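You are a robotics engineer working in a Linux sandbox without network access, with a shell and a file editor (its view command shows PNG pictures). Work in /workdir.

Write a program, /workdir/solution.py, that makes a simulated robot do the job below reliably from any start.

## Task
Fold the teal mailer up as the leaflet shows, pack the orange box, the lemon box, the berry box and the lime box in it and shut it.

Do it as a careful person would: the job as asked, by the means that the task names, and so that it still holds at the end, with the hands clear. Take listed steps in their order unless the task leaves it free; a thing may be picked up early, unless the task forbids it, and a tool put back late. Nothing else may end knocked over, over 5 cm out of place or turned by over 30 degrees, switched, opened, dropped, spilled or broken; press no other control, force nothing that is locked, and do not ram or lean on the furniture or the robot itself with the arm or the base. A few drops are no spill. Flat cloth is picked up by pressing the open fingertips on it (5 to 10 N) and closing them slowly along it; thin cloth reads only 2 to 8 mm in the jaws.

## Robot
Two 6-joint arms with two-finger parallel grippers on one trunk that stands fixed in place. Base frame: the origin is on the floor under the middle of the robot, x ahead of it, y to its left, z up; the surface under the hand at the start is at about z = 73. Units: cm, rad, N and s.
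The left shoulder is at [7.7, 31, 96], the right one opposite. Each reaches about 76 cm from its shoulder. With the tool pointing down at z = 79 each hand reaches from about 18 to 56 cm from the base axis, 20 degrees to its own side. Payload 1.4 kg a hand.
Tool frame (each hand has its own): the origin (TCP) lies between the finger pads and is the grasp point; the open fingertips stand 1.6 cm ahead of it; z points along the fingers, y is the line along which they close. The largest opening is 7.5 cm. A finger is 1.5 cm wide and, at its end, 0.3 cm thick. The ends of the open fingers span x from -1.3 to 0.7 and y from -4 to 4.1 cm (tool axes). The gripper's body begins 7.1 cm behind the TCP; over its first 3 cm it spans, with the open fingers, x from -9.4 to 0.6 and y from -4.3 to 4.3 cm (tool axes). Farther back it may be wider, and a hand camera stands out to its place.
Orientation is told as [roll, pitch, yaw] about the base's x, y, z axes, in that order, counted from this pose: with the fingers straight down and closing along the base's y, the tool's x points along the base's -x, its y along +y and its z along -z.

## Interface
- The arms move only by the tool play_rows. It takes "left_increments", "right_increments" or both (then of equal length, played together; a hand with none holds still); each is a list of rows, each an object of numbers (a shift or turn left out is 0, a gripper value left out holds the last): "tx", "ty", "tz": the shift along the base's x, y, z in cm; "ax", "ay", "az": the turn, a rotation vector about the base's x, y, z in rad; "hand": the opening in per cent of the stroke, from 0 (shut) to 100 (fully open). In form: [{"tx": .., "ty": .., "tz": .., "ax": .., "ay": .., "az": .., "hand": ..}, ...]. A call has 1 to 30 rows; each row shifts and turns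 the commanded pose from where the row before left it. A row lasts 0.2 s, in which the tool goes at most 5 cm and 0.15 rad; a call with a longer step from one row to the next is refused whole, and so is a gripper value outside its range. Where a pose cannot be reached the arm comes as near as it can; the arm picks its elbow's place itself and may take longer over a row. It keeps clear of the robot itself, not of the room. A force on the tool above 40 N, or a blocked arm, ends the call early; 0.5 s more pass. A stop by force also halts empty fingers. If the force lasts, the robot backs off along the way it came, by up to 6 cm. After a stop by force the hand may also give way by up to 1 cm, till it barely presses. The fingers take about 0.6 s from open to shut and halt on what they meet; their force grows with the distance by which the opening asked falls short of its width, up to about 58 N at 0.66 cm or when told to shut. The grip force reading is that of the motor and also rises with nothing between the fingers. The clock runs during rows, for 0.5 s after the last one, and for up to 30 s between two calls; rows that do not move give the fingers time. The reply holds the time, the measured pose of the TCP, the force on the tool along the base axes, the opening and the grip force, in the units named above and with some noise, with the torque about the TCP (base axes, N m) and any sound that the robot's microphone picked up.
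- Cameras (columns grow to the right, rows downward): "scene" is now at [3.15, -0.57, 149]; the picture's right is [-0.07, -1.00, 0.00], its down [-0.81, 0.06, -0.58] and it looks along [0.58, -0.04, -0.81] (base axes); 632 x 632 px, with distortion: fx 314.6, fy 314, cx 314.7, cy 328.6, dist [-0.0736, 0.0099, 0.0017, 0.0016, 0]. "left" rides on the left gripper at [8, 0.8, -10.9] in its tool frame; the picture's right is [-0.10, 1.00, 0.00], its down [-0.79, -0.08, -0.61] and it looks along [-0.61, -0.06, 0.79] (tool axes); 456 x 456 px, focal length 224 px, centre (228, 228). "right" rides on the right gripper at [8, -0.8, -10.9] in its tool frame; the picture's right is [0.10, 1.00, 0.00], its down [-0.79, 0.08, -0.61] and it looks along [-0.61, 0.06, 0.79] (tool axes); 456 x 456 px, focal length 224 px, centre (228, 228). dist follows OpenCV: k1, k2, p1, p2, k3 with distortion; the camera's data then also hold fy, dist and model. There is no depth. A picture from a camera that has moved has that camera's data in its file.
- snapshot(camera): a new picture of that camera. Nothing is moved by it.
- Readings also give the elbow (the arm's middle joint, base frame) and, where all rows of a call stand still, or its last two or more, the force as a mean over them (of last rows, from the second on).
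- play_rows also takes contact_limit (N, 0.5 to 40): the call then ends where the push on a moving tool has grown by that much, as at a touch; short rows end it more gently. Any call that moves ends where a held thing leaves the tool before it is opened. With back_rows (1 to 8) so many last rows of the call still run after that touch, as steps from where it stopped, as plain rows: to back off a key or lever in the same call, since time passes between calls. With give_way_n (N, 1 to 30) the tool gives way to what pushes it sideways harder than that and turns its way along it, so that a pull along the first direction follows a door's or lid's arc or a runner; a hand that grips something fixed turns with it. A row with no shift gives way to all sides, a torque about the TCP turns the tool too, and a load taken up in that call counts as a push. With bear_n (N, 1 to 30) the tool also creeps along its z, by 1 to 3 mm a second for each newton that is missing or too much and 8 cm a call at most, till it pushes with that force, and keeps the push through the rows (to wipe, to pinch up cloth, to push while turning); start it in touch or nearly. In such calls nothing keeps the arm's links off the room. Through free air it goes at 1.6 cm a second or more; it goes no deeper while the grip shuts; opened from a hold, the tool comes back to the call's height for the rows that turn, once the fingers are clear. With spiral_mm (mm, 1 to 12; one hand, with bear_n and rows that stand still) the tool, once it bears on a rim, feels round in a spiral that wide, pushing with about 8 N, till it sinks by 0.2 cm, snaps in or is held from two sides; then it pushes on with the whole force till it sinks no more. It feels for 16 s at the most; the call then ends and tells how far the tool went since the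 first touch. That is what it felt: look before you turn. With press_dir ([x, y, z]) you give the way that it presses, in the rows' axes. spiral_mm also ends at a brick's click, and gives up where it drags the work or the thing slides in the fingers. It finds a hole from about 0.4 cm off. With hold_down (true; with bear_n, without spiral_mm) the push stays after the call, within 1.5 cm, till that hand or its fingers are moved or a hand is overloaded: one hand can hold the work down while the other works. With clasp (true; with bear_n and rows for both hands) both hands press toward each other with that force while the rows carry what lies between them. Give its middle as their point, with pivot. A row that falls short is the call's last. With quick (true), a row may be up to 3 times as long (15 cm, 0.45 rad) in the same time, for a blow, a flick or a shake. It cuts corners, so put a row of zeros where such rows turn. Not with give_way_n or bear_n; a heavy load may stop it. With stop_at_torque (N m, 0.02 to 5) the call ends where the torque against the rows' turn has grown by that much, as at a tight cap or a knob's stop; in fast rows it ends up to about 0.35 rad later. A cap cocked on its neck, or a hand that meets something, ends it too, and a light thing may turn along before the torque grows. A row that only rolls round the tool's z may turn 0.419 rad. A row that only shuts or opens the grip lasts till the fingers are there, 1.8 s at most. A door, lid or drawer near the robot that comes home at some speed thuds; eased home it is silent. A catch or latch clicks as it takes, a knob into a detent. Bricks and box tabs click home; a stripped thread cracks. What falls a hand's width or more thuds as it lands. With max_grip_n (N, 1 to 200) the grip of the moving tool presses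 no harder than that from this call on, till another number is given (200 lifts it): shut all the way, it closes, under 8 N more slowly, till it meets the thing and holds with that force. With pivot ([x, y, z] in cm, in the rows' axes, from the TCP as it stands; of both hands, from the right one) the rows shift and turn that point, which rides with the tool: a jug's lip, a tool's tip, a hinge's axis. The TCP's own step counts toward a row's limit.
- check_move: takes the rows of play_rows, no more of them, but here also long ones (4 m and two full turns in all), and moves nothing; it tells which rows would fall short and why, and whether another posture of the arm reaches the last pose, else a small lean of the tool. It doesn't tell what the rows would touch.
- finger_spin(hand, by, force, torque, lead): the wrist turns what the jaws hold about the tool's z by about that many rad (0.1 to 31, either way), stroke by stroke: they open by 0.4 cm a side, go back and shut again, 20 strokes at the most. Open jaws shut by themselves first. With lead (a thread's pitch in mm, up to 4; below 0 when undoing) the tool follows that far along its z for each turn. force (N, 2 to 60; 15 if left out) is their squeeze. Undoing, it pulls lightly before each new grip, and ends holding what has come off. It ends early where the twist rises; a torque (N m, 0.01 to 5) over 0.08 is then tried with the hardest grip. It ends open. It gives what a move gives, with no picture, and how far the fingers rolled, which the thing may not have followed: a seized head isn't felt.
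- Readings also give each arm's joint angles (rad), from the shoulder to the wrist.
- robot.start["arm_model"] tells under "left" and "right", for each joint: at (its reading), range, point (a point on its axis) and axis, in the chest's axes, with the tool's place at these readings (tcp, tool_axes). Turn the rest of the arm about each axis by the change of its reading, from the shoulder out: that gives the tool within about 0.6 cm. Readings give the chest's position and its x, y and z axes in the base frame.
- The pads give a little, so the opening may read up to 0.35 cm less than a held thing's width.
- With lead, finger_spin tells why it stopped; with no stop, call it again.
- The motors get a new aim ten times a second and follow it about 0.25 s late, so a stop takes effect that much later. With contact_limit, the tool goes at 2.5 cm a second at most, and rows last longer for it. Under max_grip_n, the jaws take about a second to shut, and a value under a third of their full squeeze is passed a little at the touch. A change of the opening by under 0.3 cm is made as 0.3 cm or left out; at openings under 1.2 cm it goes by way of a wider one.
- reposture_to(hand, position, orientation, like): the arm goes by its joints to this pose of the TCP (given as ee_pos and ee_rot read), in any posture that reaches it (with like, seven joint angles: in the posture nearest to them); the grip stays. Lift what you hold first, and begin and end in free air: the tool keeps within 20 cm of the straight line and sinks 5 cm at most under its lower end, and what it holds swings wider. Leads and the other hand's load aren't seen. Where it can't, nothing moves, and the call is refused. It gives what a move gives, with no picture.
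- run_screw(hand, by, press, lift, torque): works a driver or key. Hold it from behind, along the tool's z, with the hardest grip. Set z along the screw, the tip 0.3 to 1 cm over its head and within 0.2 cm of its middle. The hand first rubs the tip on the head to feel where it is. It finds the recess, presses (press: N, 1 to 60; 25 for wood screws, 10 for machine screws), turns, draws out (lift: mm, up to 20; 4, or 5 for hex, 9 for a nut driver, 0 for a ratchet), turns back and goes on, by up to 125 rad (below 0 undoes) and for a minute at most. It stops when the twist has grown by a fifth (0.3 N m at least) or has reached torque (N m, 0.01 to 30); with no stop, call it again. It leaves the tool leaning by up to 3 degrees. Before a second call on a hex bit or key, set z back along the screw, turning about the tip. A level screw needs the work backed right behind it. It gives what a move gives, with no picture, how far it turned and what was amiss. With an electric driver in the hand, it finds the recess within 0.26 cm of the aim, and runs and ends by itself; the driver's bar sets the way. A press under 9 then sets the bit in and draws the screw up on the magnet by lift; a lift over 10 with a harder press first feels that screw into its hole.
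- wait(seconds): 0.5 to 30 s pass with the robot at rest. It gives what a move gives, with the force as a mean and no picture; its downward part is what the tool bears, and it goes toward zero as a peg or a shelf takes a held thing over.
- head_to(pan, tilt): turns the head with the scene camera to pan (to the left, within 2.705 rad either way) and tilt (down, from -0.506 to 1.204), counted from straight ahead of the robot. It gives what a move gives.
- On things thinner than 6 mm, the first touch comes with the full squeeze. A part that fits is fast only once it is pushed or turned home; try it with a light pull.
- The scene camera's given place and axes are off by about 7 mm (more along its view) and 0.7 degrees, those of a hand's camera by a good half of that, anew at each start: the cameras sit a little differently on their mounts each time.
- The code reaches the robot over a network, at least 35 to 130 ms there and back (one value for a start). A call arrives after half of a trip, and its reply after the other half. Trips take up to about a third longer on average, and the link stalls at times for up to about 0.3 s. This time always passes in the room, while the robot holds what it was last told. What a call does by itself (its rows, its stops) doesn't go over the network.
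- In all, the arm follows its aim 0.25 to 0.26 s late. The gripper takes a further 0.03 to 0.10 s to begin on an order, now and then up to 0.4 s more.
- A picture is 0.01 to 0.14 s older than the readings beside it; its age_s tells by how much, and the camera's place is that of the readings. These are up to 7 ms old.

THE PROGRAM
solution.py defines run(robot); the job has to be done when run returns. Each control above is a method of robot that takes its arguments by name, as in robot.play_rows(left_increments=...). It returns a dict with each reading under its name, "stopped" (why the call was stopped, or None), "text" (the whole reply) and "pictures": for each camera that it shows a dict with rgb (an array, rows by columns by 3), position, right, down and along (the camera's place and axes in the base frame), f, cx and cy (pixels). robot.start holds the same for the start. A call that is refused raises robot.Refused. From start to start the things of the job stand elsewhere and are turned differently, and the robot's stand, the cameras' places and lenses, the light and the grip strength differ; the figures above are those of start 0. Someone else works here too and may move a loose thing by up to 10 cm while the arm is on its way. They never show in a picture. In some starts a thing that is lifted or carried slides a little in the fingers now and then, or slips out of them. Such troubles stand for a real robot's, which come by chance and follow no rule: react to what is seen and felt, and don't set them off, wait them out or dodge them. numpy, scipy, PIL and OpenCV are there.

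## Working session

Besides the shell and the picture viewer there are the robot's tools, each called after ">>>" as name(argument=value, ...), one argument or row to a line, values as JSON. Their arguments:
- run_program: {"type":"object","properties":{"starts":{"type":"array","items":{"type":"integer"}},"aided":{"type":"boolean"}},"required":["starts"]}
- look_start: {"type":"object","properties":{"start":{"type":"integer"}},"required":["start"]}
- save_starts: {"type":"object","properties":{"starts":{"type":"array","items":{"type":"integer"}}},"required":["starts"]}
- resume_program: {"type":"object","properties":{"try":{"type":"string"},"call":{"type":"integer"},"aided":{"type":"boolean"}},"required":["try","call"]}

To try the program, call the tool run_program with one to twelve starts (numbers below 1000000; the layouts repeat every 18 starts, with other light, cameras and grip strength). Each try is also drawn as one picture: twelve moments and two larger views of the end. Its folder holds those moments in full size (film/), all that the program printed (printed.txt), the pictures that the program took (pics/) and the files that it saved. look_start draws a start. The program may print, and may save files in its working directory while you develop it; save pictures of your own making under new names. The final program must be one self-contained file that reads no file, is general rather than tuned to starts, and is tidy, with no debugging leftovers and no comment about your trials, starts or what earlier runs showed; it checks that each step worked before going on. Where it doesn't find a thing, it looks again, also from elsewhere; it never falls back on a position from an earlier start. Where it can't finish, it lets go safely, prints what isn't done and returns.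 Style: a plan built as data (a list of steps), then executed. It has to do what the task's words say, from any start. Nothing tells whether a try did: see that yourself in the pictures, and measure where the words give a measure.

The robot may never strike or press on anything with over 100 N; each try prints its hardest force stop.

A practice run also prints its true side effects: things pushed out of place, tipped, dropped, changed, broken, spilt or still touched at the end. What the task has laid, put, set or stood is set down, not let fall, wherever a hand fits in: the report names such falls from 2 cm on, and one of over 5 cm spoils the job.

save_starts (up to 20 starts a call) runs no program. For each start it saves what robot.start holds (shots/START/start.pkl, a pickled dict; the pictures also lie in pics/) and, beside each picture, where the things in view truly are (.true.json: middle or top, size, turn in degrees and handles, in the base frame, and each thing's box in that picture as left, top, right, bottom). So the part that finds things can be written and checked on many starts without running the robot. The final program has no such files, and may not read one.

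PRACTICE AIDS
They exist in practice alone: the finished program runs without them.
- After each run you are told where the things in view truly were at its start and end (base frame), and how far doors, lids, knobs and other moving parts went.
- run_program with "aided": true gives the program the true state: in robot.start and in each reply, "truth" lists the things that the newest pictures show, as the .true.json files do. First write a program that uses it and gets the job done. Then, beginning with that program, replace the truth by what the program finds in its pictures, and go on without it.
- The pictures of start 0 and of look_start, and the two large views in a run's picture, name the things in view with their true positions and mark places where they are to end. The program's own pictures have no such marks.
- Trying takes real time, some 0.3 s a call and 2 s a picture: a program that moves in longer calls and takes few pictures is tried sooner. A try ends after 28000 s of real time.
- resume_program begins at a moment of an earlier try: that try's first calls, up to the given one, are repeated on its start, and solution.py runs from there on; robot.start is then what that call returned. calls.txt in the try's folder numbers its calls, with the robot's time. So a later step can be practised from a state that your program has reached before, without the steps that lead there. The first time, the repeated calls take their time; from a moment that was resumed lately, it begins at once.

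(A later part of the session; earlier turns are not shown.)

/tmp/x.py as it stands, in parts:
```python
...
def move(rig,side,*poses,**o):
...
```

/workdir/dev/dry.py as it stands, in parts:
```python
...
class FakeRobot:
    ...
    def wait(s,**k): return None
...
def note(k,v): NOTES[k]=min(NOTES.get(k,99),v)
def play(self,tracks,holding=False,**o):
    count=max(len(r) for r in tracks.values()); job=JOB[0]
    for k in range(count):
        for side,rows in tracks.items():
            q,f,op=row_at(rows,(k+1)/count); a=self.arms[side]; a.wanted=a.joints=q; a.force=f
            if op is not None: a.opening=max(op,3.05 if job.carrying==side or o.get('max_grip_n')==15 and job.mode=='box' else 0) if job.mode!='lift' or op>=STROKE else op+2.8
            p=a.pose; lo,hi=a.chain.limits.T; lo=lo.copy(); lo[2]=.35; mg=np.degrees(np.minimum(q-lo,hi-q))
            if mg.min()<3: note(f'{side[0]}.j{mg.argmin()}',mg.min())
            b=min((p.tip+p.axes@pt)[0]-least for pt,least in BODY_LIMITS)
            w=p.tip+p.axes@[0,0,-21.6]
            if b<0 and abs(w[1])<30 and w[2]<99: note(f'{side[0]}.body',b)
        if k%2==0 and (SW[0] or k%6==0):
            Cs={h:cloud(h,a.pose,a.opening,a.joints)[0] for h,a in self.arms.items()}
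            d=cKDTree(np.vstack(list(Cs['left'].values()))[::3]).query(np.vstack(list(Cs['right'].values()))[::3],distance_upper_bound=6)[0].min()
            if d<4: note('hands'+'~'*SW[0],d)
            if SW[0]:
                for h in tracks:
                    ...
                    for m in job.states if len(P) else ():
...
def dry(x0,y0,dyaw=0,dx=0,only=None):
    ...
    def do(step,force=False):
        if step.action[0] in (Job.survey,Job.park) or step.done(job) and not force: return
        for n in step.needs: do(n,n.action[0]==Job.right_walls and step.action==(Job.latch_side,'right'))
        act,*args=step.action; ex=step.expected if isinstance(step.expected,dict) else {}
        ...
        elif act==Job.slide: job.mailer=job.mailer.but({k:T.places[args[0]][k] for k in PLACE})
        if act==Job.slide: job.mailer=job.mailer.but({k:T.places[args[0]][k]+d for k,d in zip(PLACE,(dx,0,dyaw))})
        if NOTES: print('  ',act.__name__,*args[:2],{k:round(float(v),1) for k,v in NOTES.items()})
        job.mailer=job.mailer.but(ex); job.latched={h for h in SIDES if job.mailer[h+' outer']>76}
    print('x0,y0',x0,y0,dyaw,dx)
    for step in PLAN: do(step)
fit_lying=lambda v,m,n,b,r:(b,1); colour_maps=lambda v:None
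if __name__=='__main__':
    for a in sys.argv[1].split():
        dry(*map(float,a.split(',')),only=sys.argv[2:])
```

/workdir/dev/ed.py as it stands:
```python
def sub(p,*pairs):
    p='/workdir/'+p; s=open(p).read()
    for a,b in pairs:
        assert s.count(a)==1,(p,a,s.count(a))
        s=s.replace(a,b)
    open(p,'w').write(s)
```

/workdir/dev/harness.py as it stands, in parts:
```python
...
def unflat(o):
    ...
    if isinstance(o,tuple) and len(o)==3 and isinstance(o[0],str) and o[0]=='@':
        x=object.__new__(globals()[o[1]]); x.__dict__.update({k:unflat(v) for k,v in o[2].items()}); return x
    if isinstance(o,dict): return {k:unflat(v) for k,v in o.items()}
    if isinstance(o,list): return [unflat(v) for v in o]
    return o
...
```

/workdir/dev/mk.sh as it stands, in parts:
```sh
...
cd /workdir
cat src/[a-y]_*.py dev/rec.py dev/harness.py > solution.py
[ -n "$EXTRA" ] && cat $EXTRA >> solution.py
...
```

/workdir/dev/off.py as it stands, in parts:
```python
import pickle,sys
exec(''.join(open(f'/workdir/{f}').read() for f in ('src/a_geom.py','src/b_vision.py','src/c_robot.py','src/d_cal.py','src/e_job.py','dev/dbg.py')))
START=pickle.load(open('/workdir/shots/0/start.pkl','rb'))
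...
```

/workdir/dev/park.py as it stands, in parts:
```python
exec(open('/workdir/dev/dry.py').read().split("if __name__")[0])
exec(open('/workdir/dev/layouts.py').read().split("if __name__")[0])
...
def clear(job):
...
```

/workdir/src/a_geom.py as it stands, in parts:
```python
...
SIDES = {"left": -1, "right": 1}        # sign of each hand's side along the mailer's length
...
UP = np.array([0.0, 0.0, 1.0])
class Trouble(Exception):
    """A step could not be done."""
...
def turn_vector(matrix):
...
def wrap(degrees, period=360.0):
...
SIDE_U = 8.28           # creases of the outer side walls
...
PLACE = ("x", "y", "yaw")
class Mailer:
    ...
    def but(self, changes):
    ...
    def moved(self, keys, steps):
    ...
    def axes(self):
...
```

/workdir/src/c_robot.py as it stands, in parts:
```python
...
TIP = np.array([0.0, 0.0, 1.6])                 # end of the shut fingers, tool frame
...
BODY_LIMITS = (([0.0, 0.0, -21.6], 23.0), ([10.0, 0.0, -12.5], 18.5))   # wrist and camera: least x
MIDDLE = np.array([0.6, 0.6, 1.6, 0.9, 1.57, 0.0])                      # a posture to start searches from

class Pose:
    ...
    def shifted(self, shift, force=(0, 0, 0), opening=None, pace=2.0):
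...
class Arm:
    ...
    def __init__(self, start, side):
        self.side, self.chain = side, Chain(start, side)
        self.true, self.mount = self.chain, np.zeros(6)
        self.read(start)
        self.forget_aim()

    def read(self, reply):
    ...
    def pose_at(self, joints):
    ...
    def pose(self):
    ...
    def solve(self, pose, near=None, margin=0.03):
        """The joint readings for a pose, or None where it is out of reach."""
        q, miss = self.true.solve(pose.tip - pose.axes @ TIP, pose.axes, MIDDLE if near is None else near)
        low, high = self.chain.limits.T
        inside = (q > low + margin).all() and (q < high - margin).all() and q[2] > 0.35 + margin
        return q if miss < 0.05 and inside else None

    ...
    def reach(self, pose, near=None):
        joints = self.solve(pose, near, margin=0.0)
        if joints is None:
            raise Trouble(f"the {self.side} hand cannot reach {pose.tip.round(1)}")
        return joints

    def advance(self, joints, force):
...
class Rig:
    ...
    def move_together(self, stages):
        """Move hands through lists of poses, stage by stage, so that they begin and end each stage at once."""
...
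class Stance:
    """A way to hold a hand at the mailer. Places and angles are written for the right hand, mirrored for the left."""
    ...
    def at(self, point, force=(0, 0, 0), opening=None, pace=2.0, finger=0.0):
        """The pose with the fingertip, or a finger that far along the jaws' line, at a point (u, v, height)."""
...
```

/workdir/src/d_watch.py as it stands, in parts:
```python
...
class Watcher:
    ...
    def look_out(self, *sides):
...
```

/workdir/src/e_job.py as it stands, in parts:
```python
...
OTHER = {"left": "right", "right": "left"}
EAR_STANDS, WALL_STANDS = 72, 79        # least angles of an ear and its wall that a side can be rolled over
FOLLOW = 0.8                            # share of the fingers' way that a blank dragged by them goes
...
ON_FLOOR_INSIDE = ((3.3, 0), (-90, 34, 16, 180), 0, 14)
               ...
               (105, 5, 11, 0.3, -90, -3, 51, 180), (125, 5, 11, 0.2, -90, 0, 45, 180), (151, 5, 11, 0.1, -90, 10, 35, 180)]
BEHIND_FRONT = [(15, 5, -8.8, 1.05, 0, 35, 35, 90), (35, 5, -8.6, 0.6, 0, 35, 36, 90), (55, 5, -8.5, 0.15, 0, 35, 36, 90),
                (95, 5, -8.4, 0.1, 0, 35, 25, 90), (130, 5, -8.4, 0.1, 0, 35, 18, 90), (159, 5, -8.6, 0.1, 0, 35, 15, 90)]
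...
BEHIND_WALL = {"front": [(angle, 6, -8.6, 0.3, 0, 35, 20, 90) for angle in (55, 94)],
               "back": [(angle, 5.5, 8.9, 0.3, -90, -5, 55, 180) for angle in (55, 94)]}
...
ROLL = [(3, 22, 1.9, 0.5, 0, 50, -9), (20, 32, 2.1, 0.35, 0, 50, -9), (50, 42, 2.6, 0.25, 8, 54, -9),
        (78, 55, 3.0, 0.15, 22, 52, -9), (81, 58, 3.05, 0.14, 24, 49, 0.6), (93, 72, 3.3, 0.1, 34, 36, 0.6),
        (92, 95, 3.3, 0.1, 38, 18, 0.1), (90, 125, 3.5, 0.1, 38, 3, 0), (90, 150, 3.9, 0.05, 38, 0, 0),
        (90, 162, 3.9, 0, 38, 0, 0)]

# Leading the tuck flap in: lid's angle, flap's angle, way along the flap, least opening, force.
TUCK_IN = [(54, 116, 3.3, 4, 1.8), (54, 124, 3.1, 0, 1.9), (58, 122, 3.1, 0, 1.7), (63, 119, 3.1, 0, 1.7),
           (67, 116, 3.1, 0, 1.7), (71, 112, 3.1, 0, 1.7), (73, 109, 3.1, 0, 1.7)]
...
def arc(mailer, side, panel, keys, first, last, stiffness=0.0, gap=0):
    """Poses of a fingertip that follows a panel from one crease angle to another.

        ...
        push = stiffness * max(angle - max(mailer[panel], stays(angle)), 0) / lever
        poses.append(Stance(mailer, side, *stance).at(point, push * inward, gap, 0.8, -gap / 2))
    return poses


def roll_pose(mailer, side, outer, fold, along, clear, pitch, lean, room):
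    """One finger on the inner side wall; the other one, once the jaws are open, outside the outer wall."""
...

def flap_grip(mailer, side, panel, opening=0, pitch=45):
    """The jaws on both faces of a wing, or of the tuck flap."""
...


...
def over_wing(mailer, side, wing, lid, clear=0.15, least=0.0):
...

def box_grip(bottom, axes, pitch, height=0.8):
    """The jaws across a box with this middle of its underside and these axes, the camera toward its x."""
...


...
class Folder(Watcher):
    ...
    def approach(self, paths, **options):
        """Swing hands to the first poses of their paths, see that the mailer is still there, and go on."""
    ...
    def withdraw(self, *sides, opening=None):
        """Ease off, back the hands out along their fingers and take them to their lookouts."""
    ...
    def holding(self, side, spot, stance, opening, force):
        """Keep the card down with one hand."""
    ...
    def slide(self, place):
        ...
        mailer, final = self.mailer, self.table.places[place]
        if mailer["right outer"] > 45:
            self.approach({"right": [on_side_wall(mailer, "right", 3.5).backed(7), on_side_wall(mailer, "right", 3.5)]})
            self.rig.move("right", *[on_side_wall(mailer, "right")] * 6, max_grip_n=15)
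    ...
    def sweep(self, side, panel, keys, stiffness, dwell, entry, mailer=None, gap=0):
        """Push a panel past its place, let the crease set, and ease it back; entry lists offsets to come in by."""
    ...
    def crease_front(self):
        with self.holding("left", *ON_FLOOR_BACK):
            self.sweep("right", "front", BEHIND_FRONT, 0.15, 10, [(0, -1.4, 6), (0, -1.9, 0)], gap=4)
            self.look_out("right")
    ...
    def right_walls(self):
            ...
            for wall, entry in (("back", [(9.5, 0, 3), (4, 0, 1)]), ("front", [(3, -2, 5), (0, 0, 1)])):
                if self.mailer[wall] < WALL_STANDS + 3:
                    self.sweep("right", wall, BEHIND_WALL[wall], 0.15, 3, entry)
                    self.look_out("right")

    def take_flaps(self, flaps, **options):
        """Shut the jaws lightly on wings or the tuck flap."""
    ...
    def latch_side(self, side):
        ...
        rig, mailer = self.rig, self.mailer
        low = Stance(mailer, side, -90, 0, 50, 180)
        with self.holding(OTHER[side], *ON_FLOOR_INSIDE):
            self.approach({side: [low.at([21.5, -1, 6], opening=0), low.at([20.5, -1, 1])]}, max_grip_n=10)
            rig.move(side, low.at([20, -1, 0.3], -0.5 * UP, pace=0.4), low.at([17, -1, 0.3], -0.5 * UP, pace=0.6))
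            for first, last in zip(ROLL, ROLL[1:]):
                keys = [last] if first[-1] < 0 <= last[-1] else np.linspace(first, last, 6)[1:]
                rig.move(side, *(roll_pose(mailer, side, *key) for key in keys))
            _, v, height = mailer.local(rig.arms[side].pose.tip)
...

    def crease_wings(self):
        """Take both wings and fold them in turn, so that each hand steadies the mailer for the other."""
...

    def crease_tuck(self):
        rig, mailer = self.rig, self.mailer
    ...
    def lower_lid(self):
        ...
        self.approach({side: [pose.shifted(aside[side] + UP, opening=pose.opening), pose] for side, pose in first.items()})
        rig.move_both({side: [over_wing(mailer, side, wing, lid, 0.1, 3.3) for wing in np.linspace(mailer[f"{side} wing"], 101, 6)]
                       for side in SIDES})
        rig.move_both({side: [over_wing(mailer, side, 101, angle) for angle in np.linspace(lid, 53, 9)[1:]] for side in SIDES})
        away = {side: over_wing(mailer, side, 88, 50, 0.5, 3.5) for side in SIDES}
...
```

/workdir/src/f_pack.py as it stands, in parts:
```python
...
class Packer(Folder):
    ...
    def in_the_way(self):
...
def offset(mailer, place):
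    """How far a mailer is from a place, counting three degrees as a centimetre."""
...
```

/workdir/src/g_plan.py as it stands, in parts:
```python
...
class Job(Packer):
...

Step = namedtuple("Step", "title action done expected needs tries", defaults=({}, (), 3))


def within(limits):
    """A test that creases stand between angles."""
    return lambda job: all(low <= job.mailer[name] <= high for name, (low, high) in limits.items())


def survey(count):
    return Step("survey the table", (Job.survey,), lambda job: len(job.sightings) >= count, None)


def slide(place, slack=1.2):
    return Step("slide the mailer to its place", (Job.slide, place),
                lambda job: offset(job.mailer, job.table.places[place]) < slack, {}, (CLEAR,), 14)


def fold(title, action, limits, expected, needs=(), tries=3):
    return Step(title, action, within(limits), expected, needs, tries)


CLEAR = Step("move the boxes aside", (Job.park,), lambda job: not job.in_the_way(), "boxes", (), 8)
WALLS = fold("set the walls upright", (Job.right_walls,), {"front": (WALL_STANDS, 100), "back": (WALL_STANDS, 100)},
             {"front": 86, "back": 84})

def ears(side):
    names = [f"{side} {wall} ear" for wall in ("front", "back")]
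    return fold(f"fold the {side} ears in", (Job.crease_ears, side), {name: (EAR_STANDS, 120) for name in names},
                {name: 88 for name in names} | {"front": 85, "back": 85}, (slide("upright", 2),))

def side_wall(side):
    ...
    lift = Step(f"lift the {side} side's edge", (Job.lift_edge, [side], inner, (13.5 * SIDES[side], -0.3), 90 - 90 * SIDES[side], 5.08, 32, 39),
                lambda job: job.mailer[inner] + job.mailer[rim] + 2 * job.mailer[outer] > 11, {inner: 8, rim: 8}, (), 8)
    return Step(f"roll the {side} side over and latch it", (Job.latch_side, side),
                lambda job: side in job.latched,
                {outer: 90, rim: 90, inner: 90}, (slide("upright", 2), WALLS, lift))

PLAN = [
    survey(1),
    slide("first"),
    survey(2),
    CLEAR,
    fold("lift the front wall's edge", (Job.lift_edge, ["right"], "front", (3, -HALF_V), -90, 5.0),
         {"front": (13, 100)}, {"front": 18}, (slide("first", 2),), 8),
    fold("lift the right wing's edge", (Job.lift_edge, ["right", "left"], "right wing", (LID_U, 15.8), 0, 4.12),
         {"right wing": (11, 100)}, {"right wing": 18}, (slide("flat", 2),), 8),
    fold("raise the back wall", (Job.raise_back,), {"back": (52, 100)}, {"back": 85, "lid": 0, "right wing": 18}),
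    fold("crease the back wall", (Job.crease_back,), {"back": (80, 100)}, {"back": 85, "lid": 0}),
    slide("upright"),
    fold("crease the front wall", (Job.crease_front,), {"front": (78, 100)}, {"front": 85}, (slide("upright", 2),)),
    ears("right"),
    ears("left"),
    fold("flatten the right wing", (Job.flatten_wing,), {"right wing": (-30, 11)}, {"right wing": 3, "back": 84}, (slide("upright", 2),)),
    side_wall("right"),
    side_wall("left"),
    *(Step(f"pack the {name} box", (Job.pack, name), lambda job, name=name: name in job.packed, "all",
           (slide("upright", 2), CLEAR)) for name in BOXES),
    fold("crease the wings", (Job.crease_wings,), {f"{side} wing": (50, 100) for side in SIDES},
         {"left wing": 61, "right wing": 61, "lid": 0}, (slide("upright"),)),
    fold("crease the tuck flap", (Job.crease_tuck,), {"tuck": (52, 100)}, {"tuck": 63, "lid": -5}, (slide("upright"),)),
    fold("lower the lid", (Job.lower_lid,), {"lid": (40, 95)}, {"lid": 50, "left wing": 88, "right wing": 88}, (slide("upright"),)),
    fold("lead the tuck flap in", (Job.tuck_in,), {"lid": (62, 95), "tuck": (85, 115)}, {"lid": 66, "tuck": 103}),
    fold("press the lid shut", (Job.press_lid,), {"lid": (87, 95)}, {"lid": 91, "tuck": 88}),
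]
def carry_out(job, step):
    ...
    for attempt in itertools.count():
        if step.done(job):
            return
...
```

```bash
cd /workdir; python3 - <<'E'
exec(open('dev/ed.py').read())
s=open('src/e_job.py').read()
a=s.index('    def crease_wings(self):'); b=s.index('    def crease_tuck(self):')
s=s[:a]+'''    def crease_wing(self, side):
        """Fold a wing in, first by its faces, then squeezed toward the lid, which the other hand holds by its wing."""
        rig, mailer, other = self.rig, self.mailer, OTHER[side]
        wing, lid = f"{side} wing", mailer["lid"]
        angle, aside = mailer[wing], mailer.axes[:, 0] * 5 * SIDES[side] + UP
        self.take_flaps({hand: f"{hand} wing" for hand in (other, side)[:1 + (angle < 45)]})
        if angle < 45:
            rig.move(side, *(flap_grip(mailer.but({wing: angle}), side, wing) for angle in (*np.linspace(angle, 108, 8)[1:], 85, 60)))
            self.withdraw(side, opening=3)
            angle = 58
        first, last = (over_wing(mailer, side, angle, lid, 0.9, 4) for angle in (angle, 78))
        self.approach({side: [first.shifted(aside, opening=first.opening), first]})
        way = [over_wing(mailer, side, angle, lid, 0.1, 3.2 * (angle < 95)) for angle in np.linspace(angle, 144, 12)]
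        rig.move(side, *way, max_grip_n=8)
        rig.wait(6)
        rig.move(side, *way[:5:-2], last, last.shifted(aside))
        self.look_out(side)
        self.withdraw(other, opening=3)

'''+s[b:]
open('src/e_job.py','w').write(s)
sub('src/e_job.py',
('''        if mailer["right outer"] > 45:
            self.approach({"right": [on_side_wall''','''        if len(self.latched) == 2:
            goal, steps = final, [final["x"] - mailer["x"], final["y"] - mailer["y"], wrap(final["yaw"] - mailer["yaw"])]
            self.approach({side: [beside(mailer, side, 4, 5), beside(mailer, side, 1.2)] for side in SIDES})
            self.rig.move_together({side: (
                [beside(mailer, side, 0), beside(mailer, side, 0, force=4)],
                [beside(mailer.moved(PLACE, np.multiply(steps, share)), side, 0, force=4) for share in (0.3, 0.6, 1, 1)],
                [beside(final, side, 1), beside(final, side, 4, 5)]) for side in SIDES})
            self.touching.clear()
        elif self.latched:
            self.approach({"right": [on_side_wall'''),
('def box_grip(','''def beside(mailer, side, clear, height=0, force=0):
    """Both fingertips against the outside of a side wall."""
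    return Stance(mailer, side, 0, 54).at([SIDE_U + 0.7 + clear, -0.8, 1.8 + height], (-force, 0, 0), 5.5, 0.8 + height / 4)


def box_grip('''),
('np.linspace(mailer[f"{side} wing"], 101, 6)','np.linspace(mailer[f"{side} wing"], 98, 4)'),
('over_wing(mailer, side, 101, angle)','over_wing(mailer, side, 98, angle)'),
('''        low = Stance(mailer, side, -90, 0, 50, 180)
        with self.holding(OTHER[side], *ON_FLOOR_INSIDE):
            self.approach({side: [low.at([21.5, -1, 6], opening=0), low.at([20.5, -1, 1])]}, max_grip_n=10)
            rig.move(side, low.at([20, -1, 0.3], -0.5 * UP, pace=0.4), low.at([17, -1, 0.3], -0.5 * UP, pace=0.6))
            for first, last in zip(ROLL, ROLL[1:]):
''','''        low, keys = Stance(mailer, side, -90, 0, 50, 180), ROLL
        with self.holding(OTHER[side], *ON_FLOOR_INSIDE):
            if half_rolled(mailer, side):
                way, keys = arc(mailer, side, f"{side} outer", ROUND_OUTER, mailer[f"{side} outer"] - 15, 90, 0.1, -7), ROLL[6:]
                self.approach({side: [way[0].shifted(6 * UP + 2 * low.frame[:, 0], opening=7), way[0]]}, max_grip_n=10)
                rig.move(side, *way, roll_pose(mailer, side, *keys[0]))
            else:
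                self.approach({side: [low.at([21.5, -1, 6], opening=0), low.at([20.5, -1, 1])]}, max_grip_n=10)
                rig.move(side, low.at([20, -1, 0.3], -0.5 * UP, pace=0.4), low.at([17, -1, 0.3], -0.5 * UP, pace=0.6))
            for first, last in zip(keys, keys[1:]):
'''),
('''                keys = [last] if first[-1] < 0 <= last[-1] else np.linspace(first, last, 6)[1:]
                rig.move(side, *(roll_pose(mailer, side, *key) for key in keys))''','''                between = [last] if first[-1] < 0 <= last[-1] else np.linspace(first, last, 6)[1:]
                rig.move(side, *(roll_pose(mailer, side, *key) for key in between))'''),
('.at(point, push * inward, gap, 0.8, -gap / 2))','.at(point, push * inward, abs(gap), 0.8, -gap / 2))'),
('''
# Leading the tuck''','''ROUND_OUTER = [(0, 12, -1, 0.6, -90, 10, 55, 180), (45, 12, -1, 0.2, -90, 22, 50, 180), (70, 12.2, -1, 0.1, -90, 30, 40, 180),
               (90, 12.3, -1, 0.1, -90, 36, 28, 180)]

# Leading the tuck'''),
('def flap_grip(','''def half_rolled(mailer, side):
    return mailer[f"{side} rim"] + mailer[f"{side} inner"] > 65


def flap_grip('''),
('''                if self.mailer[wall] < WALL_STANDS + 3:
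                    self.sweep("right", wall, BEHIND_WALL[wall], 0.15, 3, entry)
                    self.look_out("right")
''','''                self.sweep("right", wall, BEHIND_WALL[wall], 0.15, 3, entry)
                self.look_out("right")
'''),
('''EAR_STANDS, WALL_STANDS = 72, 79        # least angles of an ear and its wall that a side can be rolled over''','''EAR_STANDS = 74                         # least angle of an ear that a side can be rolled over'''))
sub('src/g_plan.py',
('"title action done expected needs tries", defaults=({}, (), 3))','"title action done expected needs tries", defaults=({}, (), 4))'),
('''def within(limits):
    """A test that creases stand between angles."""
    return lambda job: all(low <= job.mailer[name] <= high for name, (low, high) in limits.items())
''','''def at_least(limits, ease):
    """A test that creases stand at these angles or beyond; it asks a little less after each further try."""
    return lambda job, tried: all(job.mailer[name] >= low - ease * max(tried - 1, 0) for name, low in limits.items())
'''),
('lambda job: len(job.sightings)','lambda job, _: len(job.sightings)'),
('def slide(place, slack=1.2):','def slide(place, slack=1.3):'),
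('lambda job: offset(job.mailer, job.table.places[place]) < slack','lambda job, tried: offset(job.mailer, job.table.places[place]) < slack + tried / 10'),
('''def fold(title, action, limits, expected, needs=(), tries=3):
    return Step(title, action, within(limits), expected, needs, tries)''','''def fold(title, action, limits, expected, needs=(), tries=4, ease=2):
    return Step(title, action, at_least(limits, ease), expected, needs, tries)'''),
('lambda job: not job.in_the_way()','lambda job, _: not job.in_the_way()'),
('''WALLS = fold("set the walls upright", (Job.right_walls,), {"front": (WALL_STANDS, 100), "back": (WALL_STANDS, 100)},
             {"front": 86, "back": 84})''','''WALLS = Step("set the walls upright", (Job.right_walls,), lambda job, tried: job.latched or tried, {"front": 86, "back": 84})'''),
('{name: (EAR_STANDS, 120) for name in names}','dict.fromkeys(names, EAR_STANDS)'),
('lambda job: job.mailer[inner]','lambda job, _: job.mailer[inner]'),
('lambda job: side in job.latched','lambda job, _: side in job.latched'),
('(slide("upright", 2), WALLS, lift))','(slide("upright"), lift, WALLS))'),
('{"front": (13, 100)}, {"front": 18}, (slide("first", 2),), 8)','{"front": 15}, {"front": 18}, (slide("first", 2),), 10, 0.5)'),
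('{"right wing": (11, 100)}, {"right wing": 18}, (slide("flat", 2),), 8)','{"right wing": 15}, {"right wing": 18}, (slide("flat", 2),), 10, 0.5)'),
('{"back": (52, 100)}','{"back": 52}'),('{"back": (80, 100)}','{"back": 81}'),('{"front": (78, 100)}','{"front": 82}'),
('''    fold("flatten the right wing", (Job.flatten_wing,), {"right wing": (-30, 11)}, {"right wing": 3, "back": 84}, (slide("upright", 2),)),''',
'''    Step("flatten the right wing", (Job.flatten_wing,), lambda job, _: job.mailer["right wing"] < 11, {"right wing": 3, "back": 84},
         (slide("upright"),)),'''),
('lambda job, name=name:','lambda job, _, name=name:'),
('''    fold("crease the wings", (Job.crease_wings,), {f"{side} wing": (50, 100) for side in SIDES},
         {"left wing": 61, "right wing": 61, "lid": 0}, (slide("upright"),)),''','''    *(fold(f"fold the {side} wing in", (Job.crease_wing, side), {f"{side} wing": 75}, {f"{side} wing": 83, "lid": 0},
           (slide("upright"),)) for side in SIDES),'''),
('{"tuck": (52, 100)}','{"tuck": 52}'),('{"lid": (40, 95)}','{"lid": 40}'),('{"lid": (62, 95), "tuck": (85, 115)}','{"lid": 62, "tuck": 85}'),
('{"lid": (87, 95)}','{"lid": 87}'),
('if step.done(job):','if step.done(job, attempt):'))
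s=open('src/g_plan.py').read().replace('slide("upright", 2)','slide("upright")'); open('src/g_plan.py','w').write(s)
sub('dev/dry.py',('step.done(job) and not force','step.done(job,0) and not force'),('if mg.min()<3','if mg.min()<7'),("do(n,n.action[0]==Job.right_walls and step.action==(Job.latch_side,'right'))","do(n)"),
("    for step in PLAN: do(step)","    for step in PLAN:\n        do(step)\n        if step.action[0]==Job.latch_side:\n            h=step.action[1]; keep=job.mailer; job.mailer=keep.but({h+' outer':50,h+' rim':50,h+' inner':50}); job.latched.discard(h); do(step._replace(needs=()),True); job.mailer=keep\n        if step.action[0]==Job.lower_lid: do(slide('upright'),True)"))
E
python3 dev/dry.py "35.5,-5,4,1 35.5,-5,-4,-1 35.5,2,4,-1 35.5,2,-4,1" 2>&1 | cut -c1-200
```

```text
x0,y0 35.5 -5.0 4.0 1.0
   lift_edge ['right'] front {'l.j3': 6.5}
   lift_edge ['right', 'left'] right wing {'l.j3': 6.5}
   crease_front {'r.body': -1.0, 'hands': 3.5}
   crease_ears right {'hands': 3.5}
   crease_ears left {'hands': 3.5, 'l.j5': 5.0}
   lift_edge ['right'] right inner {'l.j3': 6.5}
   latch_side right {'hands': 3.7}
   latch_side right {'hands': 3.7}
   lift_edge ['left'] left inner {'r.j3': 6.5}
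   latch_side left {'hands': 3.7}
   latch_side left {'hands': 3.7}
   crease_wing right {'r.j5': 5.8}
   crease_tuck {'l.body': -0.0}
   tuck_in {'hands': 3.5}
x0,y0 35.5 -5.0 -4.0 -1.0
   lift_edge ['right'] front {'l.j3': 6.5}
   lift_edge ['right', 'left'] right wing {'l.j3': 6.5}
   crease_front {'r.body': -1.0, 'hands': 3.5}
   crease_ears right {'hands': 3.5}
   crease_ears left {'hands': 3.5, 'l.j5': 5.0}
   lift_edge ['right'] right inner {'l.j3': 6.5}
   latch_side right {'hands': 3.7}
   latch_side right {'hands': 3.7}
   lift_edge ['left'] left inner {'r.j3': 6.5}
   latch_side left {'hands': 3.7}
   latch_side left {'hands': 3.7}
   crease_wing right {'r.j5': 5.8}
   crease_tuck {'l.body': -0.0}
   tuck_in {'hands': 3.5}
x0,y0 35.5 2.0 4.0 -1.0
   lift_edge ['right'] front {'l.j3': 6.5}
   lift_edge ['right', 'left'] right wing {'l.j3': 6.5}
   raise_back {'r~right wing': 1.5}
   crease_front {'r.body': -1.0, 'hands': 3.5}
   crease_ears right {'hands': 3.5}
   crease_ears left {'hands': 3.5}
   lift_edge ['right'] right inner {'l.j3': 6.5}
   right_walls {'r~right wing': 1.4}
   latch_side right {'hands': 3.7}
   latch_side right {'hands': 3.7}
   lift_edge ['left'] left inner {'r.j3': 6.5}
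   latch_side left {'hands': 3.7}
   latch_side left {'hands': 3.7}
   crease_tuck {'l.body': -0.0}
   tuck_in {'l.j3': 4.0, 'hands': 3.5}
x0,y0 35.5 2.0 -4.0 1.0
   lift_edge ['right'] front {'l.j3': 6.5}
   lift_edge ['right', 'left'] right wing {'l.j3': 6.5}
   raise_back {'r~right wing': 1.5}
   crease_front {'r.body': -1.0, 'hands': 3.5}
   crease_ears right {'hands': 3.5}
   crease_ears left {'hands': 3.5}
   lift_edge ['right'] right inner {'l.j3': 6.5}
   right_walls {'r~right wing': 1.4}
   latch_side right {'hands': 3.7}
   latch_side right {'hands': 3.7}
   lift_edge ['left'] left inner {'r.j3': 6.5}
   latch_side left {'hands': 3.7}
   latch_side left {'hands': 3.7}
   crease_tuck {'l.body': -0.0}
   tuck_in {'l.j3': 4.0, 'hands': 3.5}
```

```bash
cd /workdir; python3 - <<'E'
exec(open('dev/ed.py').read())
sub('dev/dry.py',("        if act==Job.slide: job.mailer=job.mailer.but({k:T.places[args[0]][k]+d for k,d in zip(PLACE,(dx,0,dyaw))})\n","        if act==Job.slide: ex=ex|{k:T.places[args[0]][k]+d for k,d in zip(PLACE,(dx,0,dyaw))}\n"),("if d<4: note('hands'","if d<3.4: note('hands'"),("if mg.min()<7","if mg.min()<6"))
sub('src/e_job.py',('(15, 5, -8.8, 1.05, 0, 35, 35, 90), (35, 5, -8.6, 0.6, 0, 35, 36, 90), (55, 5, -8.5, 0.15, 0, 35, 36, 90)','(15, 5, -8.8, 1.05, 0, 40, 31, 90), (35, 5, -8.6, 0.65, 0, 40, 35, 90), (55, 5, -8.5, 0.15, 0, 38, 36, 90)'),('[(0, -1.4, 6), (0, -1.9, 0)]','[(0, -1.4, 6), (0, -1.7, 0)]'))
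E
python3 dev/dry.py "35.5,-5,3.8,1.2 35.5,-5,-3.8,-1.2 35.5,2,3.8,-1.2 35.5,2,-3.8,1.2" 2>&1 | cut -c1-200
```

```text
x0,y0 35.5 -5.0 3.8 1.2
   crease_ears left {'l.j5': 0.8}
   flatten_wing {'r.j3': 3.6}
   right_walls {'the right hand cannot reach [ 50.3 -19.5  79.6]': 0.0}
   crease_wing right {'r.j5': 1.5}
   crease_tuck {'l.body': -0.0, 'the right hand cannot reach [ 50.4 -12.8  94.4]': 0.0}
   lower_lid {'r.j5': 3.0}
x0,y0 35.5 -5.0 -3.8 -1.2
   crease_front {'r.body': -1.5}
   latch_side right {'r.body': -0.0}
   latch_side right {'r.body': -0.0, 'r~right inner': 0.8}
   latch_side left {'l.body': -0.0}
   latch_side left {'l.body': -0.0}
   crease_tuck {'l.body': -0.0}
   tuck_in {'l.j3': 5.9}
x0,y0 35.5 2.0 3.8 -1.2
   raise_back {'r~right wing': 1.5}
   right_walls {'r~right wing': 1.5}
   latch_side right {'r.body': -0.0}
   latch_side right {'r.body': -0.0}
   latch_side left {'l.body': -0.0}
   latch_side left {'l.body': -0.0, 'l~left inner': 1.1}
   crease_tuck {'l.body': -0.0}
x0,y0 35.5 2.0 -3.8 1.2
   raise_back {'r~right wing': 1.5}
   crease_ears right {'r.j5': 5.2}
   right_walls {'r~right wing': 1.4}
   crease_tuck {'l.body': -0.0}
   tuck_in {'the left hand cannot reach [50.7 11.2 82.4]': 0.0}
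```

```bash
cd /workdir; python3 - <<'E'
exec(open('dev/ed.py').read())
sub('src/c_robot.py',('''        joints = self.solve(pose, near, margin=0.0)
        if joints is None:
            raise Trouble(f"the {self.side} hand cannot reach {pose.tip.round(1)}")
        return joints
''','''        """The joint readings for a pose; at the end of a joint's range the hand leans a little instead."""
        def misses(joints):
            reached = self.pose_at(joints)
            return np.r_[reached.tip - pose.tip, 2 * turn_vector(reached.axes @ pose.axes.T)]

        joints = self.solve(pose, near)
        if joints is None:
            low, high = self.limits.T + [[0.03], [-0.03]]
            guess, _ = self.true.solve(pose.tip - pose.axes @ TIP, pose.axes, MIDDLE if near is None else near)
            joints = least_squares(misses, np.clip(guess, low, high), bounds=(low, high), max_nfev=12).x
            if np.linalg.norm(misses(joints)) > 0.45:
                raise Trouble(f"the {self.side} hand cannot reach {pose.tip.round(1)}")
        return joints
'''),
('''        low, high = self.chain.limits.T
        inside = (q > low + margin).all() and (q < high - margin).all() and q[2] > 0.35 + margin
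        return q if miss < 0.05 and inside else None''','''        low, high = self.limits.T
        return q if miss < 0.05 and (q > low + margin).all() and (q < high - margin).all() else None'''),
('''        self.true, self.mount = self.chain, np.zeros(6)
''','''        self.true, self.mount, self.limits = self.chain, np.zeros(6), self.chain.limits.copy()
        self.limits[2, 0] = LEAST_ELBOW
'''),
('''MIDDLE = ''','''LEAST_ELBOW = 0.35                                                      # rad; a straighter arm is too soft
MIDDLE = '''))
sub('dev/harness.py',("x.__dict__.update({k:unflat(v) for k,v in o[2].items()}); return x","x.__dict__.update({k:unflat(v) for k,v in o[2].items()})\n        if o[1]=='Arm': x.limits=x.chain.limits.copy(); x.limits[2,0]=LEAST_ELBOW\n        return x"))
E
python3 dev/dry.py "35.5,-5,3.8,1.2 35.5,2,-3.8,1.2" 2>&1 | cut -c1-200
sed -i 's/PEEK=(.lower_lid.*/PEEK=("crease_wing",3,["right","left"],["scene"],("x","y","yaw","lid","left wing","right wing","tilt"))/; s/^PLAN\[21\].*//' dev/peek2.py; EXTRA=dev/peek2.py sh dev/mk.sh 0 21 097_start6 19
```

```text
x0,y0 35.5 -5.0 3.8 1.2
   crease_ears left {'l.j5': 1.7}
   flatten_wing {'r.j3': 3.6}
   right_walls {'r.j3': 1.7}
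   crease_wing right {'r.j5': 1.7}
   crease_tuck {'l.body': -0.0, 'r.j3': 1.7}
   lower_lid {'r.j5': 3.0}
x0,y0 35.5 2.0 -3.8 1.2
   raise_back {'r~right wing': 1.5}
   crease_ears right {'r.j5': 5.2}
   right_walls {'r~right wing': 1.4}
   crease_tuck {'l.body': -0.0}
   tuck_in {'l.j3': 1.7}runs/097_start6/ck19.pkl call 653
```

>>> resume_program(
  try="097_start6",
  call=653,
  aided=true,
)

```text
start 6: the program ran to its end; ended at 1561 s after 382 calls; force stops 1, the hardest at 40 N; side effects: none; picture: runs/106_start6/film.png
truly, at the start (base frame, cm): teal mailer middle [33.7, -12.1, 73.1], turned -125.0 degrees; orange box middle [38.4, 22.9, 73.9], turned 16.0 degrees; teal mailer inside top [34.0, -12.3, 73.2], turned -125.0 degrees; lemon box middle [35.7, -34.9, 73.9], turned 110.0 degrees; berry box middle [59.0, 20.3, 73.9], turned 101.0 degrees; lime box middle [51.1, -29.2, 74.1], turned 41.0 degrees; teal mailer right back ear middle [33.8, -24.6, 73.1], turned to 0.0 degrees (shut 90.0, open 0.0); teal mailer right outer wall middle [27.5, -21.0, 73.1], turned to 0.0 degrees (shut 90.0, open 0.0); teal mailer right wall top middle [25.9, -23.2, 73.1], turned to -0.0 degrees (shut 90.0, open 0.0); teal mailer right inner wall middle [24.4, -25.4, 73.1], turned to -0.0 degrees (shut 90.0, open 0.0); teal mailer back wall middle [39.7, -16.4, 73.1], turned to -0.0 degrees (shut 90.0, open 0.0); teal mailer right lid wing middle [40.5, -28.2, 73.1], turned to 0.0 degrees (shut 90.0, open 0.0); teal mailer left front ear middle [33.6, 0.3, 73.1], turned to -0.0 degrees (shut 90.0, open 0.0); teal mailer right front ear middle [21.9, -16.3, 73.1], turned to 0.0 degrees (shut 90.0, open 0.0); teal mailer lid middle [45.7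, -20.5, 73.1], turned to -0.0 degrees (shut 90.0, open 0.0); teal mailer front wall middle [27.6, -7.9, 73.1], turned to 0.0 degrees (shut 90.0, open 0.0)
truly, at the end (base frame, cm): teal mailer middle [39.7, 0.4, 73.1], turned -99.0 degrees; orange box middle [40.8, 5.9, 74.1], turned -7.0 degrees; teal mailer inside top [40.1, 0.3, 73.2], turned -99.0 degrees; lemon box middle [39.3, -5.1, 74.1], turned 172.0 degrees; berry box middle [40.4, 2.6, 74.1], turned 173.0 degrees; lime box middle [40.1, -1.3, 74.1], turned -8.0 degrees; cracked liner middle [39.5, -49.0, 81.7], turned 90.0 degrees; flask cup middle [37.5, -65.0, 89.6], turned -90.0 degrees; mill crank middle [39.0, 50.3, 76.1], turned -90.0 degrees; domed thumb nut middle [45.0, 47.0, 75.0], turned 90.0 degrees; ring burr middle [33.5, 58.5, 74.3], turned -120.0 degrees; flask casing middle [37.5, -65.0, 80.5], turned -90.0 degrees; parts board middle [45.0, 50.0, 74.1], turned -90.0 degrees; setting wheel middle [45.0, 53.3, 74.4], turned 90.0 degrees; mill spindle middle [51.0, 53.5, 80.0], turned 90.0 degrees; cone burr middle [51.0, 47.0, 75.1], turned 90.0 degrees
truly, parts that move: teal mailer right back ear turns from 90 (shut) to 0 (open) degrees: 0 at the start, -6.4 to 145.7 on the way, 89.4 at the end; teal mailer right outer wall turns from 90 (shut) to 0 (open) degrees: 0 at the start, -0.2 to 91.4 on the way, 89.5 at the end; teal mailer right wall top turns from 90 (shut) to 0 (open) degrees: -0 at the start, -0.5 to 90.3 on the way, 86.7 at the end; teal mailer right inner wall turns from 90 (shut) to 0 (open) degrees: -0 at the start, -0 to 108.8 on the way, 92.5 at the end; teal mailer back wall turns from 90 (shut) to 0 (open) degrees: -0 at the start, -0.2 to 143 on the way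, 90.3 at the end; teal mailer right lid wing turns from 90 (shut) to 0 (open) degrees: 0 at the start, -19.7 to 97.4 on the way, 52.9 at the end; teal mailer left front ear turns from 90 (shut) to 0 (open) degrees: -0 at the start, -17.2 to 146.5 on the way, 89.4 at the end; teal mailer right front ear turns from 90 (shut) to 0 (open) degrees: 0 at the start, -17.2 to 151 on the way, 89.4 at the end
FAILED 20 could not fold the right wing in
c 1035 cpu 43 {'crease_wing left': 2, 'slide upright': 10, 'crease_wing right': 4}
```

```bash
cd /workdir; cat runs/106_start6/log.txt | cut -c1-170
```

```text
== 19 c654
[c654 t1128] crease_wing left
    658 [-13.3   5.2  15.2][ 0.1  0.3 -0.1] o4.0 [13.5  4.8 15.2][ 0.1 -0.1 -0. ] o4.0 x=41.9 y=-1.1 yaw=-90
    663 [-9.1  5.  10.5][ 0.   0.  -0.5] o4.0 [ 9.2  4.8 10.7][ 0.  -0.1 -0.3] o4.0 x=41.9 y=-1.1 yaw=-90
    670 [-9.4  5.  10.9][-0.1 -0.2 -0.1] o0.2 [ 9.1  5.  11. ][ 0.  -0.1  0.1] o0.2 x=41.7 y=-1.2 yaw=-90
    674 [-9.4  5.  10.9][-0.1 -0.2 -0.1] o0.2 [ 9.1  5.  11. ][ 0.  -0.1  0.1] o0.2 x=41.7 y=-1.2 yaw=-90
    678 [-9.4  4.9 10.9][-0.1 -0.2 -0.1] o0.2 [ 9.1  4.9 11.1][-0.  -0.1  0.1] o0.2 x=41.8 y=-1.2 yaw=-90
    680 l [-8.7  3.5 11.1] [ 0.  -0.4  0.1] o0.2 [ 0.  3. -0.] x=41.8 y=-1.2 yaw=-90 lw=46
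    682 l [-7.5  3.  11. ] [-0.  -0.3  0. ] o0.2 [-1. -3. -0.] x=41.8 y=-1.1 yaw=-91 lw=92
    684 l [-8.5  3.4 11. ] [-0.1 -0.2  0. ] o0.2 [2. 1. 0.] x=41.8 y=-1.2 yaw=-90 lw=60
    693 l [-8.4  4.3 12.2] [-0.2  0.1 -0.1] o3.1 [0. 3. 0.] x=41.8 y=-1.2 yaw=-90 lw=66
    695 l [-7.8  4.2 12.1] [-0.6  0.2 -0.2] o3.1 [-2.  0. -1.] x=41.8 y=-1.2 yaw=-90 lw=80
    697 l [-7.3  5.4 12.1] [-1.   0.5 -0.2] o2.7 [-3. -2. -0.] x=41.4 y=-1.6 yaw=-86 rw=4 lw=87
    699 l [-7.3  5.3 11.7] [-1.6  0.1 -0.5] o1.8 [-4. -2. -1.] x=41.5 y=-1.8 yaw=-86 rw=4 lw=92
    702 l [-7.6  4.8 11.9] [-0.7 -0.1 -0.4] o2.8 [-0.  4. -0.] x=41.5 y=-1.9 yaw=-86 rw=4 lw=83
    704 l [-13.9   5.9  13.3] [ 0.1 -0.1 -0. ] o4.0 [ 1.  2. -0.] x=41.5 y=-1.9 yaw=-86 rw=5 lw=51
     -> front=90 back=90 lid=2 tuck=-2 lfe=90 lbe=90 lo=90 lr=90 li=90 lw=53 rfe=90 rbe=90 ro=90 rr=90 ri=90 rw=2 x=41.2 y=-1.7 yaw=-86 ERR 
[c710 t1182] slide upright
     -> x=41.4 y=-1.1 yaw=-89 ERR 
[c722 t1196] crease_wing left
    734 l [-8.6  3.9 12.1] [-0.2 -0.1 -0.1] o3.3 [-0.  4. -0.] x=41.7 y=-1.3 yaw=-89 rw=2 lw=62
    736 l [-7.8  3.8 12.1] [-0.5 -0.  -0.1] o3.3 [-2. -2.  0.] x=41.6 y=-1.3 yaw=-89 rw=2 lw=79
    738 l [-7.   4.3 11.9] [-0.7 -0.  -0.3] o2.7 [-2. -3. -1.] x=41.4 y=-1.5 yaw=-87 rw=4 lw=99
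    740 l [-6.6  4.3 11.8] [-1.  -0.2 -0.4] o1.8 [-3. -2.  1.] x=41.5 y=-1.5 yaw=-88 rw=4 lw=122
    743 l [-7.   4.2 11.8] [-0.3 -0.3 -0.4] o2.9 [ 1.  3. -2.] x=41.3 y=-1.7 yaw=-86 rw=6 lw=101
    745 l [-13.9   5.5  13.1] [-0.1 -0.3 -0.2] o4.0 [ 1.  4. -0.] x=41.2 y=-1.8 yaw=-85 rw=6 lw=71
     -> lid=3 tuck=0 lw=74 x=40.9 y=-1.6 yaw=-85 ERR 
== 20 c751
[c751 t1232] slide upright
     -> lid=1 lw=77 x=41.2 y=-0.9 yaw=-88 ERR lw+6 rw+6
[c763 t1247] crease_wing right
    767 [-8.9 -1.1 15. ][-0.  -0.  -0.2] o4.0 [13.4  4.6 15. ][ 0.2  0.  -0.2] o4.0 x=41.5 y=-1.2 yaw=-89 lw=71 rw=-3
    772 [-7.9  3.2 10.6][ 0.1  0.  -0.4] o4.0 [ 9.1  4.8 10.7][ 0.1 -0.1 -0.3] o4.0 x=41.5 y=-1.2 yaw=-89 lw=71 rw=-3
    779 [-8.  3. 11.][0. 0. 0.] o0.2 [ 8.8  4.8 11.1][-0.2 -0.   0.1] o0.2 x=41.6 y=-1.2 yaw=-89 rw=2 lw=78
    783 [-8.  3. 11.][0. 0. 0.] o0.2 [ 8.8  4.8 11.1][-0.2 -0.   0.1] o0.2 x=41.6 y=-1.2 yaw=-89 rw=2 lw=78
    787 [-8.  3. 11.][0. 0. 0.] o0.2 [ 8.8  4.7 11. ][-0.2 -0.1  0. ] o0.2 x=41.6 y=-1.2 yaw=-89 rw=2 lw=78
    789 r [ 8.3  3.8 11.1] [-0.2 -0.1  0.2] o0.2 [-1.  3.  1.] x=41.4 y=-1.1 yaw=-90 rw=46 lw=78
    791 r [ 7.2  3.3 11. ] [-0.1 -0.1  0.1] o0.2 [ 2. -1.  0.] x=41.5 y=-1.0 yaw=-90 rw=90 lw=78
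    793 r [ 8.3  3.7 11.1] [-0.  -0.2  0.2] o0.2 [-1.  0. -1.] x=41.4 y=-0.9 yaw=-91 rw=56 lw=79
    802 r [ 8.3  4.4 12.5] [ 0.2 -0.   0.2] o3.3 [-0.  3. -0.] x=41.4 y=-0.9 yaw=-91 lw=79 rw=63
    804 r [ 7.3  5.9 12.3] [ 0.2 -0.1  0.1] o3.0 [ 1.  1. -0.] x=40.5 y=-0.2 yaw=-98 lw=86 rw=59
    806 r [ 6.6  6.7 12.5] [0.5 0.3 0.2] o2.7 [ 2. -2.  1.] x=40.4 y=0.1 yaw=-100 lw=89 rw=51
    808 r [ 6.7  6.5 12.3] [0.9 0.2 0.2] o2.0 [ 4. -2.  0.] x=40.6 y=0.4 yaw=-99 lw=89 rw=51
    811 r [ 6.8  6.6 12.5] [ 0.  -0.1  0.2] o2.8 [-2.  3. -1.] x=40.4 y=0.7 yaw=-102 lw=91 rw=50
    813 r [13.7  9.  13.5] [ 0.1 -0.1  0.2] o4.0 [-1.  0.  0.] x=40.3 y=0.7 yaw=-102 lw=91 rw=50
     -> lid=2 rw=46 x=39.9 y=0.8 yaw=-102 ERR lw+6
[c819 t1304] slide upright
     -> rw=52 x=39.5 y=-0.9 yaw=-89 ERR lw+6
[c829 t1319] slide upright
     -> x=41.4 y=-0.9 yaw=-89 ERR lw+5
[c841 t1332] crease_wing right
    854 r [ 8.9  3.5 12.4] [ 0.3 -0.1  0.1] o3.1 [0. 2. 0.] x=41.8 y=-0.9 yaw=-88 lw=75 rw=63
    856 r [ 8.4  3.6 12.2] [ 0.8 -0.1 -0. ] o3.1 [ 1. -1. -1.] x=41.7 y=-0.7 yaw=-89 lw=76 rw=70
    858 r [ 7.3  4.6 12.4] [0.7 0.2 0.2] o2.7 [ 3. -2.  1.] x=41.4 y=-0.4 yaw=-92 lw=80 rw=83
    860 r [ 7.4  5.2 12. ] [ 1.   0.2 -0.1] o1.8 [ 3. -1. -0.] x=41.4 y=0.3 yaw=-94 lw=82 rw=81
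    863 r [ 7.9  4.7 12.1] [ 0.4 -0.2 -0.1] o2.9 [-2.  4.  1.] x=41.3 y=0.4 yaw=-95 lw=83 rw=70
    865 r [14.7  6.1 13.7] [ 0.2 -0.1  0.4] o4.0 [ 0. -1. -2.] x=41.3 y=0.4 yaw=-95 lw=83 rw=50
     -> lid=2 rw=46 x=41.0 y=0.6 yaw=-94 ERR lw+6
[c871 t1373] slide upright
     -> rw=53 x=41.3 y=-0.7 yaw=-89 ERR lw+4
[c883 t1387] crease_wing right
    896 r [ 8.6  3.9 12.5] [0.2 0.  0.2] o3.3 [ 1.  3. -1.] x=41.7 y=-0.8 yaw=-89 lw=76 rw=64
    898 r [ 7.5  5.7 12.5] [ 0.3 -0.1  0.2] o3.3 [-1.  3. -0.] x=40.7 y=-0.1 yaw=-97 lw=84 rw=60
    900 r [ 6.8  6.6 12.4] [0.5 0.3 0.2] o2.7 [ 4. -4.  0.] x=40.4 y=0.4 yaw=-100 lw=87 rw=51
    902 r [ 6.8  6.5 12.5] [0.8 0.3 0.3] o1.8 [3. 1. 2.] x=40.8 y=0.7 yaw=-99 lw=87 rw=50
    905 r [ 7.4  6.2 12.2] [ 0.3 -0.3 -0. ] o2.9 [-1. -0. -0.] x=40.5 y=1.0 yaw=-101 lw=89 rw=50
    907 r [14.   8.5 13.7] [ 0.  -0.1  0.4] o4.0 [-0.  2. -1.] x=40.5 y=1.0 yaw=-101 lw=89 rw=50
     -> lid=2 tuck=-0 rw=46 x=40.0 y=1.1 yaw=-101 ERR 
[c913 t1428] slide upright
     -> x=39.0 y=-0.9 yaw=-90 ERR lw+4
[c925 t1443] slide upright
     -> rw=52 x=39.0 y=-1.0 yaw=-89 ERR 
[c938 t1457] slide upright
     -> x=39.0 y=-1.0 yaw=-88 ERR 
[c951 t1471] slide upright
     -> lw=72 x=39.0 y=-1.0 yaw=-88 ERR 
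[c964 t1486] slide upright
     -> lw=74 rw=45 x=40.5 y=-1.0 yaw=-89 ERR rw-5
[c977 t1501] crease_wing right
    981 [-9.  -1.2 14.7][ 0.1  0.  -0.3] o4.0 [11.8  0.1 15.1][ 0.2 -0.1  0.1] o4.0 x=40.9 y=-1.2 yaw=-89 lw=71 rw=50
    986 [-7.6  3.  10.6][ 0.4  0.  -0.3] o4.0 [ 8.7  3.3 10.9][ 0.1 -0.1 -0.1] o4.0 x=40.9 y=-1.2 yaw=-89 lw=71 rw=50
    993 [-7.9  3.1 11.1][0.  0.1 0.2] o0.2 [ 8.7  3.4 10.9][-0. -0.  0.] o0.2 x=40.9 y=-1.1 yaw=-89 rw=45 lw=75
    997 [-7.9  3.1 11.1][0.  0.1 0.2] o0.2 [ 8.7  3.3 10.9][-0.  -0.1 -0. ] o0.2 x=40.9 y=-1.1 yaw=-89 rw=45 lw=75
    1001 [-7.9  3.  11.1][-0.   0.   0.2] o0.2 [ 8.7  3.3 10.9][-0.  -0.1 -0. ] o0.2 x=40.9 y=-1.1 yaw=-89 rw=45 lw=75
    1003 r [ 8.   2.8 10.8] [-0.1 -0.3 -0.1] o0.2 [ 2. -2.  0.] x=40.8 y=-1.0 yaw=-89 rw=70 lw=76
    1005 r [ 6.9  2.7 10.7] [-0.3 -0.2 -0.2] o0.2 [ 2. -2. -0.] x=40.9 y=-1.1 yaw=-89 rw=97 lw=75
    1007 r [ 8.5  3.1 10.9] [ 0.1 -0.1 -0. ] o0.2 [-2.  1. -2.] x=40.8 y=-1.0 yaw=-89 rw=59 lw=76
    1014 r [ 8.3  3.9 12.5] [-0.   0.1  0.3] o3.2 [-1.  4.  0.] x=40.8 y=-1.0 yaw=-89 lw=75 rw=68
    1016 r [ 7.5  5.1 12.4] [0.2 0.1 0.2] o2.8 [ 0.  0. -1.] x=40.1 y=-0.5 yaw=-95 lw=81 rw=72
    1018 r [ 7.1  5.7 12.4] [0.6 0.4 0.2] o2.9 [ 4. -3. -0.] x=40.0 y=-0.1 yaw=-96 lw=83 rw=76
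    1020 r [ 7.1  6.2 12.2] [1.  0.3 0. ] o1.9 [ 5. -3.  1.] x=40.0 y=0.4 yaw=-98 lw=85 rw=61
    1023 r [ 7.3  6.  12.2] [0.1 0.1 0. ] o2.8 [-0.  2. -1.] x=39.8 y=0.5 yaw=-99 lw=87 rw=58
    1025 r [13.8  7.9 13.8] [-0.3  0.2  0.5] o4.0 [-1. -0. -2.] x=39.8 y=0.5 yaw=-99 lw=86 rw=53
     -> lid=2 rw=51 x=39.4 y=0.5 yaw=-99 ERR 
FAILED 20 could not fold the right wing in
    1035 [-37.9 -18.3  25.9][ 0.1  0.2 -0.1] o7.5 [43.  -5.7 26.1][ 0.1 -0.1  0.1] o7.5 x=39.7 y=0.4 yaw=-99
```

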